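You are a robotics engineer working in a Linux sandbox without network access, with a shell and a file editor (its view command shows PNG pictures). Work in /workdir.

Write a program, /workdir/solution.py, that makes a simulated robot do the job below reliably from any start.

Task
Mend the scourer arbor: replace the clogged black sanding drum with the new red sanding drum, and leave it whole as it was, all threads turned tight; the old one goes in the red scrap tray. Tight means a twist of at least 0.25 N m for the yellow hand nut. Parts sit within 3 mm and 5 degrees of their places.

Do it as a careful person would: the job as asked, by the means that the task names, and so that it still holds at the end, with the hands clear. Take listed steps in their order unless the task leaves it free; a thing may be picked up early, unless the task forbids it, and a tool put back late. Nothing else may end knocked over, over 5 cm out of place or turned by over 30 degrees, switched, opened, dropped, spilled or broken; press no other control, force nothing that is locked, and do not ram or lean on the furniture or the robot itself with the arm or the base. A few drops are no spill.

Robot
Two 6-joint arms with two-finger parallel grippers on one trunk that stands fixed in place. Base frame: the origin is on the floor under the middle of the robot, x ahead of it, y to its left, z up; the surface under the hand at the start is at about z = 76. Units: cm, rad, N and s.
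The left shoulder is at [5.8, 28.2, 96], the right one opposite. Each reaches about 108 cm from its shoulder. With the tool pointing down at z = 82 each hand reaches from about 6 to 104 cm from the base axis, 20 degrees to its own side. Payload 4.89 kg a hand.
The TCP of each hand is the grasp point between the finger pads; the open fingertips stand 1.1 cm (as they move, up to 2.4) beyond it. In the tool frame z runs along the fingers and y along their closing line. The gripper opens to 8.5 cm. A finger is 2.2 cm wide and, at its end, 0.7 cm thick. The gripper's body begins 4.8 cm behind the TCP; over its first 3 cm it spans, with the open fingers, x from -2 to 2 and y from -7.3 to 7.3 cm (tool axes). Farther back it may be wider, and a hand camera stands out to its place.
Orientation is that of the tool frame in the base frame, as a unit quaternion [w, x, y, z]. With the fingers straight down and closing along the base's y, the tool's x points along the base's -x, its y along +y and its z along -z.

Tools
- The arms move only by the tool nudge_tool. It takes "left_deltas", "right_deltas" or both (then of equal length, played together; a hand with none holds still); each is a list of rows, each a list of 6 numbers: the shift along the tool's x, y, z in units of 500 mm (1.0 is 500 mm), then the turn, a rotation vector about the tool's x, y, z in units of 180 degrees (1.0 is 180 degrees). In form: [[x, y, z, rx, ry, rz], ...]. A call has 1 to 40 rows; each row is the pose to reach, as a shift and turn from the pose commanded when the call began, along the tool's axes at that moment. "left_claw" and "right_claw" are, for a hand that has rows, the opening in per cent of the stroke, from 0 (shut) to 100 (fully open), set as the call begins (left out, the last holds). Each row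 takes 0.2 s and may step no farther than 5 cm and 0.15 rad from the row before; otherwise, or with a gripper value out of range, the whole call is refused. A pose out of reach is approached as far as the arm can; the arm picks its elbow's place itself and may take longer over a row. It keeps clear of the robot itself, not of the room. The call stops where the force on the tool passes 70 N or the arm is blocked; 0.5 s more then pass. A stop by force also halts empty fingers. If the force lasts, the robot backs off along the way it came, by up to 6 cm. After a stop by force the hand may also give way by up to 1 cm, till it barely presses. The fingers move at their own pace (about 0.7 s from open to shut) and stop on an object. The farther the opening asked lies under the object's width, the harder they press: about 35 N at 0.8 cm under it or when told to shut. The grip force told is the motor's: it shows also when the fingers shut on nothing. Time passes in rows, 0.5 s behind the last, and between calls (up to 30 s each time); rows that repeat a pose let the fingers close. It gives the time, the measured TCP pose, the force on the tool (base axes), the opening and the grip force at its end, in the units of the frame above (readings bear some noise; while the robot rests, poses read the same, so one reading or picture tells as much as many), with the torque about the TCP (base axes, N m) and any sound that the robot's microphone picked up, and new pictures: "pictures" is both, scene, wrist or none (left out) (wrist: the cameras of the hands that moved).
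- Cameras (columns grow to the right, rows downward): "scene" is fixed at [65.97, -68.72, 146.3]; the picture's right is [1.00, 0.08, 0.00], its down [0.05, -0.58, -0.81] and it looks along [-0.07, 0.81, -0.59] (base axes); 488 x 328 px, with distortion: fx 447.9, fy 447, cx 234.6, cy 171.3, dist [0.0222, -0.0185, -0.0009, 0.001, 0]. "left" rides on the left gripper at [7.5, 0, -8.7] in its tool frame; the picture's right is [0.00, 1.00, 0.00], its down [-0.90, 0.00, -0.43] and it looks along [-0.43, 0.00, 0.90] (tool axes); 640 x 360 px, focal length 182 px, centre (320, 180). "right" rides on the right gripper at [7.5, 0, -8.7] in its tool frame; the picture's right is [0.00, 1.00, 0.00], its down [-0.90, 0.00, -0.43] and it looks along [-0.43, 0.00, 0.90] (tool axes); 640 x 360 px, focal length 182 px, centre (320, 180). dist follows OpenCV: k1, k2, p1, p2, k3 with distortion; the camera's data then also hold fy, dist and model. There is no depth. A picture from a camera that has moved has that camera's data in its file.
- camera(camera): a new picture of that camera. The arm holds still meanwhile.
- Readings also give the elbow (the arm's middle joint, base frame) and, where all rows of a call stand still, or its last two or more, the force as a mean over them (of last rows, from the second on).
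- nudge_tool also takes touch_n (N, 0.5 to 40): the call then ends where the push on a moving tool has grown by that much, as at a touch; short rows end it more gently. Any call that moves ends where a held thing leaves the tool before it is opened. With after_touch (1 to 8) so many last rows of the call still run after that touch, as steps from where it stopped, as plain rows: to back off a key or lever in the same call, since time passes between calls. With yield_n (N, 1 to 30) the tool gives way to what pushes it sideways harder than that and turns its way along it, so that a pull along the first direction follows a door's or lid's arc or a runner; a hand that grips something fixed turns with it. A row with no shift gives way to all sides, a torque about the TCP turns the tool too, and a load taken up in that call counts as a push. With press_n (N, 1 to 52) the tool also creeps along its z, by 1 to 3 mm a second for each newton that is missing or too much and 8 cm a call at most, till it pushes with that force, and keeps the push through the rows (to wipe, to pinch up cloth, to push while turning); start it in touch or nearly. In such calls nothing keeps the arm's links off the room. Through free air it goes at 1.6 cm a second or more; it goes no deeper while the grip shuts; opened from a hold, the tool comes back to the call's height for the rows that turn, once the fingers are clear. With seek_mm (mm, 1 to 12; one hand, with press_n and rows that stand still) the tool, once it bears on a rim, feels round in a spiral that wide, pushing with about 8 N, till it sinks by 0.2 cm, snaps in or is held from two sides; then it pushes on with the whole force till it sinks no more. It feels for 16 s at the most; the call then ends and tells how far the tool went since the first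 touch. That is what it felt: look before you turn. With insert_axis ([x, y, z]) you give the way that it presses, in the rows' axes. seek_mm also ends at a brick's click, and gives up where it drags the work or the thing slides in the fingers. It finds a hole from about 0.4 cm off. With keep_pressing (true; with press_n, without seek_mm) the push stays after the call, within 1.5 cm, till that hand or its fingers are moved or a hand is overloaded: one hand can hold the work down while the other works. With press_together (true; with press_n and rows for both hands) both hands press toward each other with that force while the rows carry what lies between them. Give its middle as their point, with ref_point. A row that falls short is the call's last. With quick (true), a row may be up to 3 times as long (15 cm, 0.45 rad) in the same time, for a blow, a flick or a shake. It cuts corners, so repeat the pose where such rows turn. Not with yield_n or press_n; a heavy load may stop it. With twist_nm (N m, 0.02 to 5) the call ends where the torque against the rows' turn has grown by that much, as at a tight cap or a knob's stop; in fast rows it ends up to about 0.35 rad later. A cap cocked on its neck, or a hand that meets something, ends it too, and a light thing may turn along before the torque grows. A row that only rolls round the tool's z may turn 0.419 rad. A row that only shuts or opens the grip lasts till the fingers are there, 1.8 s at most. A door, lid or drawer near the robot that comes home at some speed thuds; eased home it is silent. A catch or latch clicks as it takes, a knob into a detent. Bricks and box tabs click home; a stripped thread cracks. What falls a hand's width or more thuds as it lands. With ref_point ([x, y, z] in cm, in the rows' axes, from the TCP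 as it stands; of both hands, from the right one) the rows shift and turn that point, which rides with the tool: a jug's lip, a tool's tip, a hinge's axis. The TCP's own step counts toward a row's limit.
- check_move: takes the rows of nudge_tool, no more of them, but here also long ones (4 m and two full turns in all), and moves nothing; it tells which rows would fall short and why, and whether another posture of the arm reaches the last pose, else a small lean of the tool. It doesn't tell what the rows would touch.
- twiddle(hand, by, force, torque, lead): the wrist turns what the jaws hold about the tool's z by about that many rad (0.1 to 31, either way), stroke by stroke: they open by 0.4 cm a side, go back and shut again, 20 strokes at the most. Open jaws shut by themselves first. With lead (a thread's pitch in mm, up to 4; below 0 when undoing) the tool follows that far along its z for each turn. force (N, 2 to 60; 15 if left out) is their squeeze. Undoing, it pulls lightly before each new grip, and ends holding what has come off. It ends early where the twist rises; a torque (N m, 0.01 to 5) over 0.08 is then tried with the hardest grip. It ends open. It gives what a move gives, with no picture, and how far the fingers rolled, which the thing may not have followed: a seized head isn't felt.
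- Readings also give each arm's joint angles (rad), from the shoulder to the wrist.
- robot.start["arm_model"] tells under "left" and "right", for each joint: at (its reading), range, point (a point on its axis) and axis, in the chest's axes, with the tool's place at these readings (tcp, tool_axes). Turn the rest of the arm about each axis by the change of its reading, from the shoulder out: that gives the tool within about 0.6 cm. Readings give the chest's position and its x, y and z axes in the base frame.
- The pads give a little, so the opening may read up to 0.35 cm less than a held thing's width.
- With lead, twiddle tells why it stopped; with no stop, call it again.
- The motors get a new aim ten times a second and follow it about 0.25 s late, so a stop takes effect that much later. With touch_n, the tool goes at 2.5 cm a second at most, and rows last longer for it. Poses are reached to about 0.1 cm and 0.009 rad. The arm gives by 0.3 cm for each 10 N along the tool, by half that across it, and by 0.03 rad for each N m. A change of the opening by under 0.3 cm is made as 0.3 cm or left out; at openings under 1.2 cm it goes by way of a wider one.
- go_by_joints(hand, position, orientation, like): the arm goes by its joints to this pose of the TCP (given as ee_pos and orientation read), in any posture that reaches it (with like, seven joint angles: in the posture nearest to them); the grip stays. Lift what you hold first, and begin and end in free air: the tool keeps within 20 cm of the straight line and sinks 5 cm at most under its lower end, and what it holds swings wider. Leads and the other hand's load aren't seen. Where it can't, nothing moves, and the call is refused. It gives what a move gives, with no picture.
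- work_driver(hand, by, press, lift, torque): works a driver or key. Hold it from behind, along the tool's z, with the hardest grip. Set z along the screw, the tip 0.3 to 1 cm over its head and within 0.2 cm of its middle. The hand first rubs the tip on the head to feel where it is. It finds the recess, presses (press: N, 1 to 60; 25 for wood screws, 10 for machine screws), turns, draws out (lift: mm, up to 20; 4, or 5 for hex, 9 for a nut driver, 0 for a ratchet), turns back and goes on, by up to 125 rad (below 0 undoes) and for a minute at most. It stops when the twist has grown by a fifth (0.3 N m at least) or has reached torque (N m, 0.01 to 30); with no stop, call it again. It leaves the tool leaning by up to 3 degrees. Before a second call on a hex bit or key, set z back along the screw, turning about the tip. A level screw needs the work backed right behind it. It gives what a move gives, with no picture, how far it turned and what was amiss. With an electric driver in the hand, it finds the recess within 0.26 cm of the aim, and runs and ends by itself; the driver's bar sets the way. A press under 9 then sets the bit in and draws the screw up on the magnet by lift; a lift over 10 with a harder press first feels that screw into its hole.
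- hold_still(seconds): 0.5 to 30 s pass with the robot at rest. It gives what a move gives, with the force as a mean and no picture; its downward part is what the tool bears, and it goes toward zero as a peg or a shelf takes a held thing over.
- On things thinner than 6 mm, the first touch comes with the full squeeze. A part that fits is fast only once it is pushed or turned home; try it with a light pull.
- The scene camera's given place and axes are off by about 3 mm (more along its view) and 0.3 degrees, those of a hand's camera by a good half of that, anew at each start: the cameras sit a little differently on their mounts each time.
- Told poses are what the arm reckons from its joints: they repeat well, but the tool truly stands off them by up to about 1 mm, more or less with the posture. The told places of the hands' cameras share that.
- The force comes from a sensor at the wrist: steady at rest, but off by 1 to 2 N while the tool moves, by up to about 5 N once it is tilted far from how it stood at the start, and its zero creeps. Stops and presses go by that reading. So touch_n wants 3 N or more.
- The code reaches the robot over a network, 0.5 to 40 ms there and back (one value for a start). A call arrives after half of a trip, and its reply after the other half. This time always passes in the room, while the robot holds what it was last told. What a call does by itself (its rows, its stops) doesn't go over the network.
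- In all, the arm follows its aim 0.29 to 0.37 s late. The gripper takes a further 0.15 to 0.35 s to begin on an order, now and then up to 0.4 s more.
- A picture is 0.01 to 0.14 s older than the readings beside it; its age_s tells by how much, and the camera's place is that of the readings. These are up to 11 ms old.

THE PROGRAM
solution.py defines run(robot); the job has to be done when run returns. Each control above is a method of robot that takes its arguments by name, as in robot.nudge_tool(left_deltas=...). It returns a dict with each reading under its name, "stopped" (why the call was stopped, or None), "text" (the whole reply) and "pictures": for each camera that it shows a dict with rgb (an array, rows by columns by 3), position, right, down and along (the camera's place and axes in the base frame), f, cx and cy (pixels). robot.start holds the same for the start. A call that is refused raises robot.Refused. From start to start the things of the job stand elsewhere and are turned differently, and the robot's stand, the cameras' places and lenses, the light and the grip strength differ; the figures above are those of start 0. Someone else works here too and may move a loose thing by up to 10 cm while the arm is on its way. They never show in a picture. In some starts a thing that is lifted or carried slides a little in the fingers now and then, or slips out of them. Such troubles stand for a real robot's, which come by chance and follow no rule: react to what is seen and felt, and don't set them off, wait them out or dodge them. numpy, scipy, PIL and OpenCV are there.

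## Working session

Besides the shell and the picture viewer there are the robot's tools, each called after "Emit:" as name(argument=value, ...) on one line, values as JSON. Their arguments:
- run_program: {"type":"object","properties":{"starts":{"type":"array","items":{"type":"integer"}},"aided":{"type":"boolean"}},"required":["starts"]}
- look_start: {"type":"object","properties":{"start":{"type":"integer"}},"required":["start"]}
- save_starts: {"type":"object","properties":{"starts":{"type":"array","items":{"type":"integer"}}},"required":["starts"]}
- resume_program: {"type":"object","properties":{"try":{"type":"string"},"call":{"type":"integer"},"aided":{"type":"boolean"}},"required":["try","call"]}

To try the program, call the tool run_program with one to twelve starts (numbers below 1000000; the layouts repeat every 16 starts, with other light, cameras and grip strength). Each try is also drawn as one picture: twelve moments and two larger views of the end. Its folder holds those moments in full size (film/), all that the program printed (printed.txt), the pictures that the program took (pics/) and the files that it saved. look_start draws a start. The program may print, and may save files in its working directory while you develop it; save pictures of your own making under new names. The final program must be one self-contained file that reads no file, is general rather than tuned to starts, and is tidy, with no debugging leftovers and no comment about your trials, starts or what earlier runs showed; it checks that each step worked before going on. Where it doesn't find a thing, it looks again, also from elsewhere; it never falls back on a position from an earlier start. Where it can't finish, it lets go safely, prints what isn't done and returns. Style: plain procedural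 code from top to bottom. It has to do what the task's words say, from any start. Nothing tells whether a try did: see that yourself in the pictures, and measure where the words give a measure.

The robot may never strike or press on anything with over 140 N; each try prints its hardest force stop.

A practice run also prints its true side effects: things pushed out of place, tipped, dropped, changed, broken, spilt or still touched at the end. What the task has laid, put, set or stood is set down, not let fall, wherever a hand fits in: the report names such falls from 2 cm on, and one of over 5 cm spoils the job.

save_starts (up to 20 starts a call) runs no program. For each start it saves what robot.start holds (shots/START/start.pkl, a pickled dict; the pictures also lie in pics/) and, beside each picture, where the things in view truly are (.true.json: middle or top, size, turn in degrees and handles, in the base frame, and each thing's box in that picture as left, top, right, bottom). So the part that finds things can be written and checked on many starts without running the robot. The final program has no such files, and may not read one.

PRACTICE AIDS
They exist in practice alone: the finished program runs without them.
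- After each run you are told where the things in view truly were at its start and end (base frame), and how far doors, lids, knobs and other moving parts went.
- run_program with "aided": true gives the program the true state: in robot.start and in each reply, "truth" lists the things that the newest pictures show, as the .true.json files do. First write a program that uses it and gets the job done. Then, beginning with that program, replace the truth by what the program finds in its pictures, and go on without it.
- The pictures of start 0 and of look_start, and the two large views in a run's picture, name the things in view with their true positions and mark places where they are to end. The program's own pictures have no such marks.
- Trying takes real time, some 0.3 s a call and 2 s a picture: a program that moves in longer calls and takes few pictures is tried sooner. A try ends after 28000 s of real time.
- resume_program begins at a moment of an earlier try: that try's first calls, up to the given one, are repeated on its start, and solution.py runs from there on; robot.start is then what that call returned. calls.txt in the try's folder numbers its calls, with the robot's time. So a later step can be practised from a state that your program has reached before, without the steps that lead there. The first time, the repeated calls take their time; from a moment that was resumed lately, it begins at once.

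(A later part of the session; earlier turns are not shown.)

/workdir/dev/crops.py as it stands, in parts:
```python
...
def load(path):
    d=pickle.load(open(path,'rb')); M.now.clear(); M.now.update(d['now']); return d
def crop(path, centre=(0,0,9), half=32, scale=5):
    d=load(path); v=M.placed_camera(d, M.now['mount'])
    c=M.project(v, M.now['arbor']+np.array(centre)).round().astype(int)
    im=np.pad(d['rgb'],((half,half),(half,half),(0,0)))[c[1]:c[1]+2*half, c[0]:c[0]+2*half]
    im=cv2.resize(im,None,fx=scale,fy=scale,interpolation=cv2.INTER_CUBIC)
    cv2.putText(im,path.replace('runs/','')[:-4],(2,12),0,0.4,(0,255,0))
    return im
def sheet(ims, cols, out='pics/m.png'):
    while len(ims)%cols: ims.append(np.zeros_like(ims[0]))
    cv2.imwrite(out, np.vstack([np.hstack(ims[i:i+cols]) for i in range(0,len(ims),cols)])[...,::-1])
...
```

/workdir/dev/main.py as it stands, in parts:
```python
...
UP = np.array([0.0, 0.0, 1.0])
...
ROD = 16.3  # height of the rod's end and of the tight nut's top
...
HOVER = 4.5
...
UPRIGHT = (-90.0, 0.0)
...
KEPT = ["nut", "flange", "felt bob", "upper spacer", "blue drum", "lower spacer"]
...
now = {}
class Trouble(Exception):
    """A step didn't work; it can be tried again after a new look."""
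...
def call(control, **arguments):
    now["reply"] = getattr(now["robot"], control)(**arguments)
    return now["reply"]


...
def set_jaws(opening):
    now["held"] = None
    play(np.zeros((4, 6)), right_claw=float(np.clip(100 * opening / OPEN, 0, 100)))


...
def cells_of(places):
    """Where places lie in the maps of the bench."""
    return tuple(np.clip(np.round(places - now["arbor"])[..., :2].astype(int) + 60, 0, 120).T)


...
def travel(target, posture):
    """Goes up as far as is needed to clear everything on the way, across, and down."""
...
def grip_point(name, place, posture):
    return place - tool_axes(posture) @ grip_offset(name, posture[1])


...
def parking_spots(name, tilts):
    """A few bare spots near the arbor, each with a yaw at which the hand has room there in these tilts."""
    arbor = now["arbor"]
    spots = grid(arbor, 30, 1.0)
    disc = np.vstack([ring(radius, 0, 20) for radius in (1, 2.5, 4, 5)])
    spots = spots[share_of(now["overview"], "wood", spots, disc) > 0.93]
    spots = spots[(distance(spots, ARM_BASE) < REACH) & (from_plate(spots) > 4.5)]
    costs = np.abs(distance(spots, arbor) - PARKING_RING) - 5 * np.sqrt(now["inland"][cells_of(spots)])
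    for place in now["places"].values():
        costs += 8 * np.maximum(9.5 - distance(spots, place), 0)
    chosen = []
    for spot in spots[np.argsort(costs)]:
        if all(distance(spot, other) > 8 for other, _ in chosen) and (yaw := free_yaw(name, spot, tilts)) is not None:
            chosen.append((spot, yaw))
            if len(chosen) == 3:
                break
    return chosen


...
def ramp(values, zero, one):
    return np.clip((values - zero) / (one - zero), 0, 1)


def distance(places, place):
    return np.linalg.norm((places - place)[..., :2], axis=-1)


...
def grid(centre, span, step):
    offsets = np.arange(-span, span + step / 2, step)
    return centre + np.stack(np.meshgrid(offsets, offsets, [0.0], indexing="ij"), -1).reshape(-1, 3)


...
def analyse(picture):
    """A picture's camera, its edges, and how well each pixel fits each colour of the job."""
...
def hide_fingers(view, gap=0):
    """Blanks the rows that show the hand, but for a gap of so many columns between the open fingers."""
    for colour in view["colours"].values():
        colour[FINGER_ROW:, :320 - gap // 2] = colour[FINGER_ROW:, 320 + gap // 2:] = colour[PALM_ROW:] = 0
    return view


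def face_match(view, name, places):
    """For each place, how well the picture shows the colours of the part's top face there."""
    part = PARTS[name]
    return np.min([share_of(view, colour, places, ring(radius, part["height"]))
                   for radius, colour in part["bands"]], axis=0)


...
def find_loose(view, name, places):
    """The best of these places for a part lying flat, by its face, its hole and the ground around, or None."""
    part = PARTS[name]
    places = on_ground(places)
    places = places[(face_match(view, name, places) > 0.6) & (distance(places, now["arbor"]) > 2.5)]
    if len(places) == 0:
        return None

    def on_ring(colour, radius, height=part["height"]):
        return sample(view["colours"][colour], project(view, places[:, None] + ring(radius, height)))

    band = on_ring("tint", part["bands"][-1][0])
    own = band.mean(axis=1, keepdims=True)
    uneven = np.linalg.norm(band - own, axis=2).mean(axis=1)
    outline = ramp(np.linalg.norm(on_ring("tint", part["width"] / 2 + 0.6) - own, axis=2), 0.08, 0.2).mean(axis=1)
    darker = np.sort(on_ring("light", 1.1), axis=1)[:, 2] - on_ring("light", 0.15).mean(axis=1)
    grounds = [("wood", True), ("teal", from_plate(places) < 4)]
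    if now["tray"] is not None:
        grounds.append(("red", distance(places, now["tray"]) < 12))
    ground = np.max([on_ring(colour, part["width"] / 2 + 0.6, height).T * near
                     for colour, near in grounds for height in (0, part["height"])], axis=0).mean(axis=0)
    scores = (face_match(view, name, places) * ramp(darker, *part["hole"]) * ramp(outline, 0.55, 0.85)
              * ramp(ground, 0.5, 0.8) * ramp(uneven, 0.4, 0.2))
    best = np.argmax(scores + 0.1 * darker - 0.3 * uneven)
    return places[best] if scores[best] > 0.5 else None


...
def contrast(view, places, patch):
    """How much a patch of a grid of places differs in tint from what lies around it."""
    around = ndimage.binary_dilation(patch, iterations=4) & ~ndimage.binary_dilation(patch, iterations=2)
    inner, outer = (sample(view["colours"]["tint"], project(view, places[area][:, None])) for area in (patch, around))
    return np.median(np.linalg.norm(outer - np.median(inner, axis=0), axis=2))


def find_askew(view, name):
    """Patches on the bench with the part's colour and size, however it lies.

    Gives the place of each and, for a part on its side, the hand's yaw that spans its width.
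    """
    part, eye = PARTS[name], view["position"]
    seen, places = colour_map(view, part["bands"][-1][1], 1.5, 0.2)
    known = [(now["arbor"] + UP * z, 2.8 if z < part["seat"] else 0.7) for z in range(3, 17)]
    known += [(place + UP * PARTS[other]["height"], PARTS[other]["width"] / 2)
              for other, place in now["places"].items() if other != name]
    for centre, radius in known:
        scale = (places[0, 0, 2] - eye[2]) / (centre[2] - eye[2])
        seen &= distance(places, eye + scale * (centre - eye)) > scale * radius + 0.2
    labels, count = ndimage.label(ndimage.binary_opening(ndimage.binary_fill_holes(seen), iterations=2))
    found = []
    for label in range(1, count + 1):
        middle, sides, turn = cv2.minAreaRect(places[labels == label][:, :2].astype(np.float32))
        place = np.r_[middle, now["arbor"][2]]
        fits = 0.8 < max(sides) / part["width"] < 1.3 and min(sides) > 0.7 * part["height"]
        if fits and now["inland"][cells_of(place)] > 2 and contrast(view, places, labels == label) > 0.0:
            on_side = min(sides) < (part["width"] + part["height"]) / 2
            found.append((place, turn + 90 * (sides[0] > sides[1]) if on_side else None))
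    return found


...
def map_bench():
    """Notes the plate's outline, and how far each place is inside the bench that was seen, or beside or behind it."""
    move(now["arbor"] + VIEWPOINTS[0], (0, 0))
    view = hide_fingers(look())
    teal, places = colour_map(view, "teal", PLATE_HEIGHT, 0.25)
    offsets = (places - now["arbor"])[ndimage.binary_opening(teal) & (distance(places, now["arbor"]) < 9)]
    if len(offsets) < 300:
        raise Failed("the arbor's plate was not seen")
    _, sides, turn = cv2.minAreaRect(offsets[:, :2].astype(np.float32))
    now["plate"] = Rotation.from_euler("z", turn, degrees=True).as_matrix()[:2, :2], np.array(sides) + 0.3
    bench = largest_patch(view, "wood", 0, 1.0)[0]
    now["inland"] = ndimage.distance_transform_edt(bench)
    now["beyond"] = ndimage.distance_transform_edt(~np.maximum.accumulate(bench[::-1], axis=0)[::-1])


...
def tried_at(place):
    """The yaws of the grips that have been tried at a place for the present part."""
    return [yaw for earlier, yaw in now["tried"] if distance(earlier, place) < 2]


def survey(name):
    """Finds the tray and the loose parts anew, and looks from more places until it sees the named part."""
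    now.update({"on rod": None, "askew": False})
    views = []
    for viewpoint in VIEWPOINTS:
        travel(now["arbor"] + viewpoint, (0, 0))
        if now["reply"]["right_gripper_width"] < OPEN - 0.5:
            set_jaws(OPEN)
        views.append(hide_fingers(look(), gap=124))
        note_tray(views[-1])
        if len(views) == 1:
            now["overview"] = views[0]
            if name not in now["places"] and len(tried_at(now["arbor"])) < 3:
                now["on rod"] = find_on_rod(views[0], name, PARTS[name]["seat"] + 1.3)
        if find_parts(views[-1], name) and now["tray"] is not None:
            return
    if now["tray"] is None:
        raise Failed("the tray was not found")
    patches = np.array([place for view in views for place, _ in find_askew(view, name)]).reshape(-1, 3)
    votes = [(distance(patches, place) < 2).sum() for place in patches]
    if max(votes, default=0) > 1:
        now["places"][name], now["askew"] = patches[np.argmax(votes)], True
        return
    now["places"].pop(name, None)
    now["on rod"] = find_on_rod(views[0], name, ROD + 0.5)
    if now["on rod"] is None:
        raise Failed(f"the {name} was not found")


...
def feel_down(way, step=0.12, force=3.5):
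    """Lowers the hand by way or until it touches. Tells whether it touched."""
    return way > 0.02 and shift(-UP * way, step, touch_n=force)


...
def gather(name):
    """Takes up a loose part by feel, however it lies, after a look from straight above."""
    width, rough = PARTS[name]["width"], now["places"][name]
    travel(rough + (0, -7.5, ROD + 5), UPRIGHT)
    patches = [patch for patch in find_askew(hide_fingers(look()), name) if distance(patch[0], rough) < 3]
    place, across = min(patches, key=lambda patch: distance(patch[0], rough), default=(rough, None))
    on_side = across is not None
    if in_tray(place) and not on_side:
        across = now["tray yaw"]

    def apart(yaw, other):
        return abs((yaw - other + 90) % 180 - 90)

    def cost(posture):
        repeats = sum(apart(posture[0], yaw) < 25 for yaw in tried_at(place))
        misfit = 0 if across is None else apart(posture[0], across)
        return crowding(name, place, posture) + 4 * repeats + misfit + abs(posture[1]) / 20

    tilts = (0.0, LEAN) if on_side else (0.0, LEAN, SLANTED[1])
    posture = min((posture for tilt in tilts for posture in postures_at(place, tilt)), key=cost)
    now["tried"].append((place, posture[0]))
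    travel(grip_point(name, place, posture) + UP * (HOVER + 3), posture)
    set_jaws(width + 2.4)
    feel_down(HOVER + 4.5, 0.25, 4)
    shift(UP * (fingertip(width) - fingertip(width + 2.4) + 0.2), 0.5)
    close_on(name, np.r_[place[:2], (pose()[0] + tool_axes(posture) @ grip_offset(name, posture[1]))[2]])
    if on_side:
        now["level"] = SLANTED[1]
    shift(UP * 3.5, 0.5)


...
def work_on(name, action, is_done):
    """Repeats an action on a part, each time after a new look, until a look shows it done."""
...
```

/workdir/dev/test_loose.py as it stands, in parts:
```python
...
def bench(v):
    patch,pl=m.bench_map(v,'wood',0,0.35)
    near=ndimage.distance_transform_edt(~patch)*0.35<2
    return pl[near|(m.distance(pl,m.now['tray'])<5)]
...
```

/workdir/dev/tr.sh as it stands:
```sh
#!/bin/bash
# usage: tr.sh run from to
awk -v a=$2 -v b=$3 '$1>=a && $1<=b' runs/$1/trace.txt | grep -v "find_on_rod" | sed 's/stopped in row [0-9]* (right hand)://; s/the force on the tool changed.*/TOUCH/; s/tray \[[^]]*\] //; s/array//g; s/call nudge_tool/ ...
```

```bash
cd /workdir && python - <<'E'
s=open('dev/main.py').read()
def rep(a,b,n=1):
    global s
    assert s.count(a)==n,(a,s.count(a))
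    s=s.replace(a,b)
rep('contrast(view, places, labels == label) > 0.0','contrast(view, places, labels == label) > 0.25')
rep('''              * ramp(ground, 0.5, 0.8) * ramp(uneven, 0.4, 0.2))
''','''              * ramp(ground, 0.5, 0.8) * ramp(uneven, 0.4, 0.2))
    scores -= 0.3 * (now["beyond"][cells_of(places)] > 0)  # among other things, only a clear match counts
''')
rep('''    """Notes the plate's outline, and how far each place is inside the bench that was seen, or beside or behind it."""''',
'''    """Notes the plate's outline, how far inside the bench each place is, and how far beyond the clear space."""''')
rep('''    now["beyond"] = ndimage.distance_transform_edt(~np.maximum.accumulate(bench[::-1], axis=0)[::-1])
''','''    clear = np.maximum.accumulate(bench[::-1], axis=0)[::-1]  # the bench in view, and the air before it
    now["beyond"] = ndimage.distance_transform_edt(~clear) - ndimage.distance_transform_edt(clear)
''')
rep('''    for place in now["places"].values():
        costs += 8''','''    costs += 2 * np.maximum(now["beyond"][cells_of(spots)] + 10, 0)
    for place in now["places"].values():
        costs += 8''')
rep('''    travel(rough + (0, -7.5, ROD + 5), UPRIGHT)
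''','''    travel(rough + (0, -7.5, ROD + 8), UPRIGHT)
''')
rep('''    travel(grip_point(name, place, posture) + UP * (HOVER + 3), posture)
    set_jaws(width + 2.4)
    feel_down(HOVER + 4.5, 0.25, 4)
''','''    travel(grip_point(name, place, posture) + UP * (ROD + 5), posture)
    set_jaws(width + 2.4)
    if feel_down(ROD + 5 - HOVER, 0.5, 4):
        raise Trouble("the hand met something on the way down")
    feel_down(HOVER + 1.5, 0.25, 4)
''')
rep('''    patches = np.array([place for view in views for place, _ in find_askew(view, name)]).reshape(-1, 3)
    votes = [(distance(patches, place) < 2).sum() for place in patches]
    if max(votes, default=0) > 1:
        now["places"][name], now["askew"] = patches[np.argmax(votes)], True
        return
''','''    patches = np.array([place for view in views for place, _ in find_askew(view, name)]).reshape(-1, 3)
    patches = [place for place in patches if (distance(patches, place) < 2).sum() > 1]
    if patches:
        now["places"][name], now["askew"] = min(patches, key=lambda place: len(tried_at(place))), True
        return
''')
open('dev/main.py','w').write(s)
E
python dev/test_park.py runs/018_start* runs/017_start33 runs/015_start1[89] 2>&1 | cut -c1-230
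```

```text
018_start36 [71.  4.] [12. 10.] [ 0. -1.] [  0. -22.] [[-5, -14, 3], [5, -14, 3], [-11, 10, 3], [-13, -7, 3], [-2, 14, 3], [-16, 2, 3]] ALLFREE 0.5
      7th [([-10.0, -22.0], -90.0), ([-16.0, -16.0], -90.0), ([-15.0, 15.0], -90.0)] nut flip [([-16.0, -13.0], -90.0), ([-10.0, 1.0], -90.0)]
018_start37 [76. -1.] [12. 10.] [ 0. -1.] [  4. -16.] [[-6, -14, 3], [-11, 10, 3], [-13, -7, 3], [-3, -23, 3], [-16, 2, 3], [-3, 14, 3]] ALLFREE 0.6
      7th [([-13.0, -21.0], -90.0), ([0.0, -11.0], -135.0), ([-16.0, -13.0], -90.0)] nut flip [([-16.0, -15.0], -90.0)]
018_start38 [61. -1.] [12.3 10. ] [ 0. -1.] [-12. -14.] [[-2, -15, 3], [-11, 10, 3], [1, 13, 3], [-14, -4, 3], [7, -12, 3], [5, -22, 3]] ALLFREE 1.3
      7th [([-9.0, -22.0], -90.0), ([-16.0, 5.0], -90.0), ([-15.0, 15.0], -90.0)] nut flip [([-16.0, 5.0], -90.0), ([-9.0, 14.0], -90.0), ([-16.0, -8.0], -90.0)]
018_start39 [61.  4.] [12. 10.] [ 0. -1.] [-13. -16.] [[-3, -15, 3], [4, 14, 3], [-11, 9, 3], [-13, -6, 3], [6, -12, 3], [4, -22, 3]] ALLFREE 2.6
      7th [([-10.0, -22.0], -90.0), ([-16.0, 3.0], -90.0), ([-6.0, 15.0], -105.0)] nut flip [([-16.0, 3.0], -90.0), ([-15.0, -11.0], -90.0)]
018_start40 [66.  4.] [12.3  9.8] [ 0. -1.] [ -6. -10.] [[3, -15, 3], [-11, 9, 3], [-5, -20, 3], [-14, -5, 3], [-2, 14, 3], [-14, -15, 3]] ALLFREE 2.2
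      7th [([7.0, -22.0], -90.0), ([-16.0, 4.0], -90.0), ([-15.0, 15.0], -90.0)] nut flip [([-16.0, 4.0], -90.0), ([-12.0, -9.0], -90.0)]
018_start41 [61. -1.] [12. 10.] [ 0. -1.] [  5. -16.] [[-5, -14, 3], [4, 14, 3], [-11, 10, 3], [-13, -7, 3], [-16, 2, 3], [-10, -22, 3]] ALLFREE 1.4
      7th [([0.0, -22.0], -90.0), ([-16.0, -16.0], -90.0), ([1.0, -11.0], -135.0)] nut flip [([-16.0, -15.0], -90.0), ([-10.0, -2.0], -90.0)]
018_start42 [66. -1.] [12. 10.] [ 0. -1.] [ -5. -23.] [[-1, -14, 3], [-10, -11, 3], [-11, 10, 3], [1, 12, 3], [-14, -2, 3], [5, -21, 3]] [False, True, True, True, True, True, True] 0.5
      7th [([-11.0, -21.0], -90.0), ([7.0, -11.0], -105.0), ([-16.0, -14.0], -105.0)] nut flip [([-16.0, -15.0], -90.0), ([-16.0, 5.0], -90.0), ([-16.0, -7.0], -90.0)]
018_start43 [56. -1.] [12. 10.] [ 0. -1.] [-10. -23.] [[-2, -15, 3], [-11, -10, 3], [-11, 9, 3], [2, 14, 3], [-15, 0, 3], [7, -12, 3]] [False, True, True, True, True, True, True] 0.4
      7th [([5.0, -22.0], -90.0), ([-15.0, -18.0], -90.0), ([-3.0, -21.0], -90.0)] nut flip [([-16.0, -15.0], -90.0), ([-10.0, -5.0], -90.0)]
018_start44 [71.  4.] [12.   9.8] [ 0. -1.] [ -5. -29.] [[-2, -15, 3], [-11, -10, 3], [-11, 10, 3], [0, 12, 3], [-14, 0, 3], [7, -12, 3]] [False, True, True, True, True, True, True] 0.3
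      7th [([5.0, -22.0], -90.0), ([-10.0, -20.0], -90.0), ([-15.0, 15.0], -90.0)] nut flip [([-10.0, -5.0], -90.0)]
018_start45 [56. -1.] [12. 10.] [ 0. -1.] [  7. -25.] [[-3, -15, 3], [4, 14, 3], [-11, -10, 3], [-11, 9, 3], [-15, 0, 3], [6, -12, 3]] [False, True, True, True, True, True, True] 0.4
      7th [([-11.0, -20.0], -90.0), ([1.0, -22.0], -90.0), ([-4.0, 14.0], -120.0)] nut flip [([-16.0, -15.0], -90.0)]
018_start46 [46. -1.] [12.   9.8] [ 0. -1.] [ -2. -16.] [[-10, -11, 3], [4, 14, 3], [-11, 10, 3], [-14, -2, 3], [7, -12, 3], [-10, -21, 3]] ALLFREE 1.3
      7th [([3.0, -21.0], -90.0), ([-6.0, 15.0], -105.0), ([-15.0, 15.0], -90.0)] nut flip [([-16.0, -14.0], -90.0), ([-16.0, 5.0], -90.0), ([-15.0, -6.0], -90.0)]
018_start47 [61. -1.] [12. 10.] [ 0. -1.] [-11. -12.] [[-1, -15, 3], [4, 14, 3], [-11, 9, 3], [-14, -3, 3], [-8, -22, 3], [8, -12, 3]] ALLFREE 1.1
      7th [([5.0, -22.0], -90.0), ([-16.0, -18.0], -120.0), ([-6.0, 15.0], -105.0)] nut flip [([-11.0, -7.0], -90.0), ([-16.0, 4.0], -90.0)]
017_start33 [76.  4.] [12.   9.8] [ 0. -1.] [-11. -19.] [[-2, -15, 3], [-11, 10, 3], [-10, -10, 3], [-14, -1, 3], [7, -12, 3], [5, -22, 3]] ALLFREE 1.4
      7th [([-6.0, -22.0], -90.0), ([-15.0, -14.0], -105.0), ([-15.0, 15.0], -90.0)] nut flip [([-15.0, 4.0], -90.0)]
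015_start18 [66. -1.] [12. 10.] [ 0. -1.] [  6. -13.] [[-4, -14, 3], [4, 14, 3], [-11, 10, 3], [-12, -9, 3], [-14, 1, 3], [-9, -22, 3]] ALLFREE 1.2
      7th [([4.0, -20.0], -90.0), ([-6.0, 15.0], -105.0), ([-15.0, -18.0], -90.0)] nut flip [([-15.0, -15.0], -90.0), ([-10.0, -4.0], -90.0)]
015_start19 [56. -1.] [11.8 10. ] [ 0. -1.] [  5. -23.] [[-2, -15, 3], [3, 14, 3], [-11, -10, 3], [-11, 10, 3], [-14, 0, 3], [7, -12, 3]] [False, True, True, True, True, True, True] 0.6
      7th [([-10.0, -20.0], -90.0), ([-1.0, -22.0], -90.0), ([-6.0, 15.0], -105.0)] nut flip [([-16.0, -15.0], -90.0)]
```

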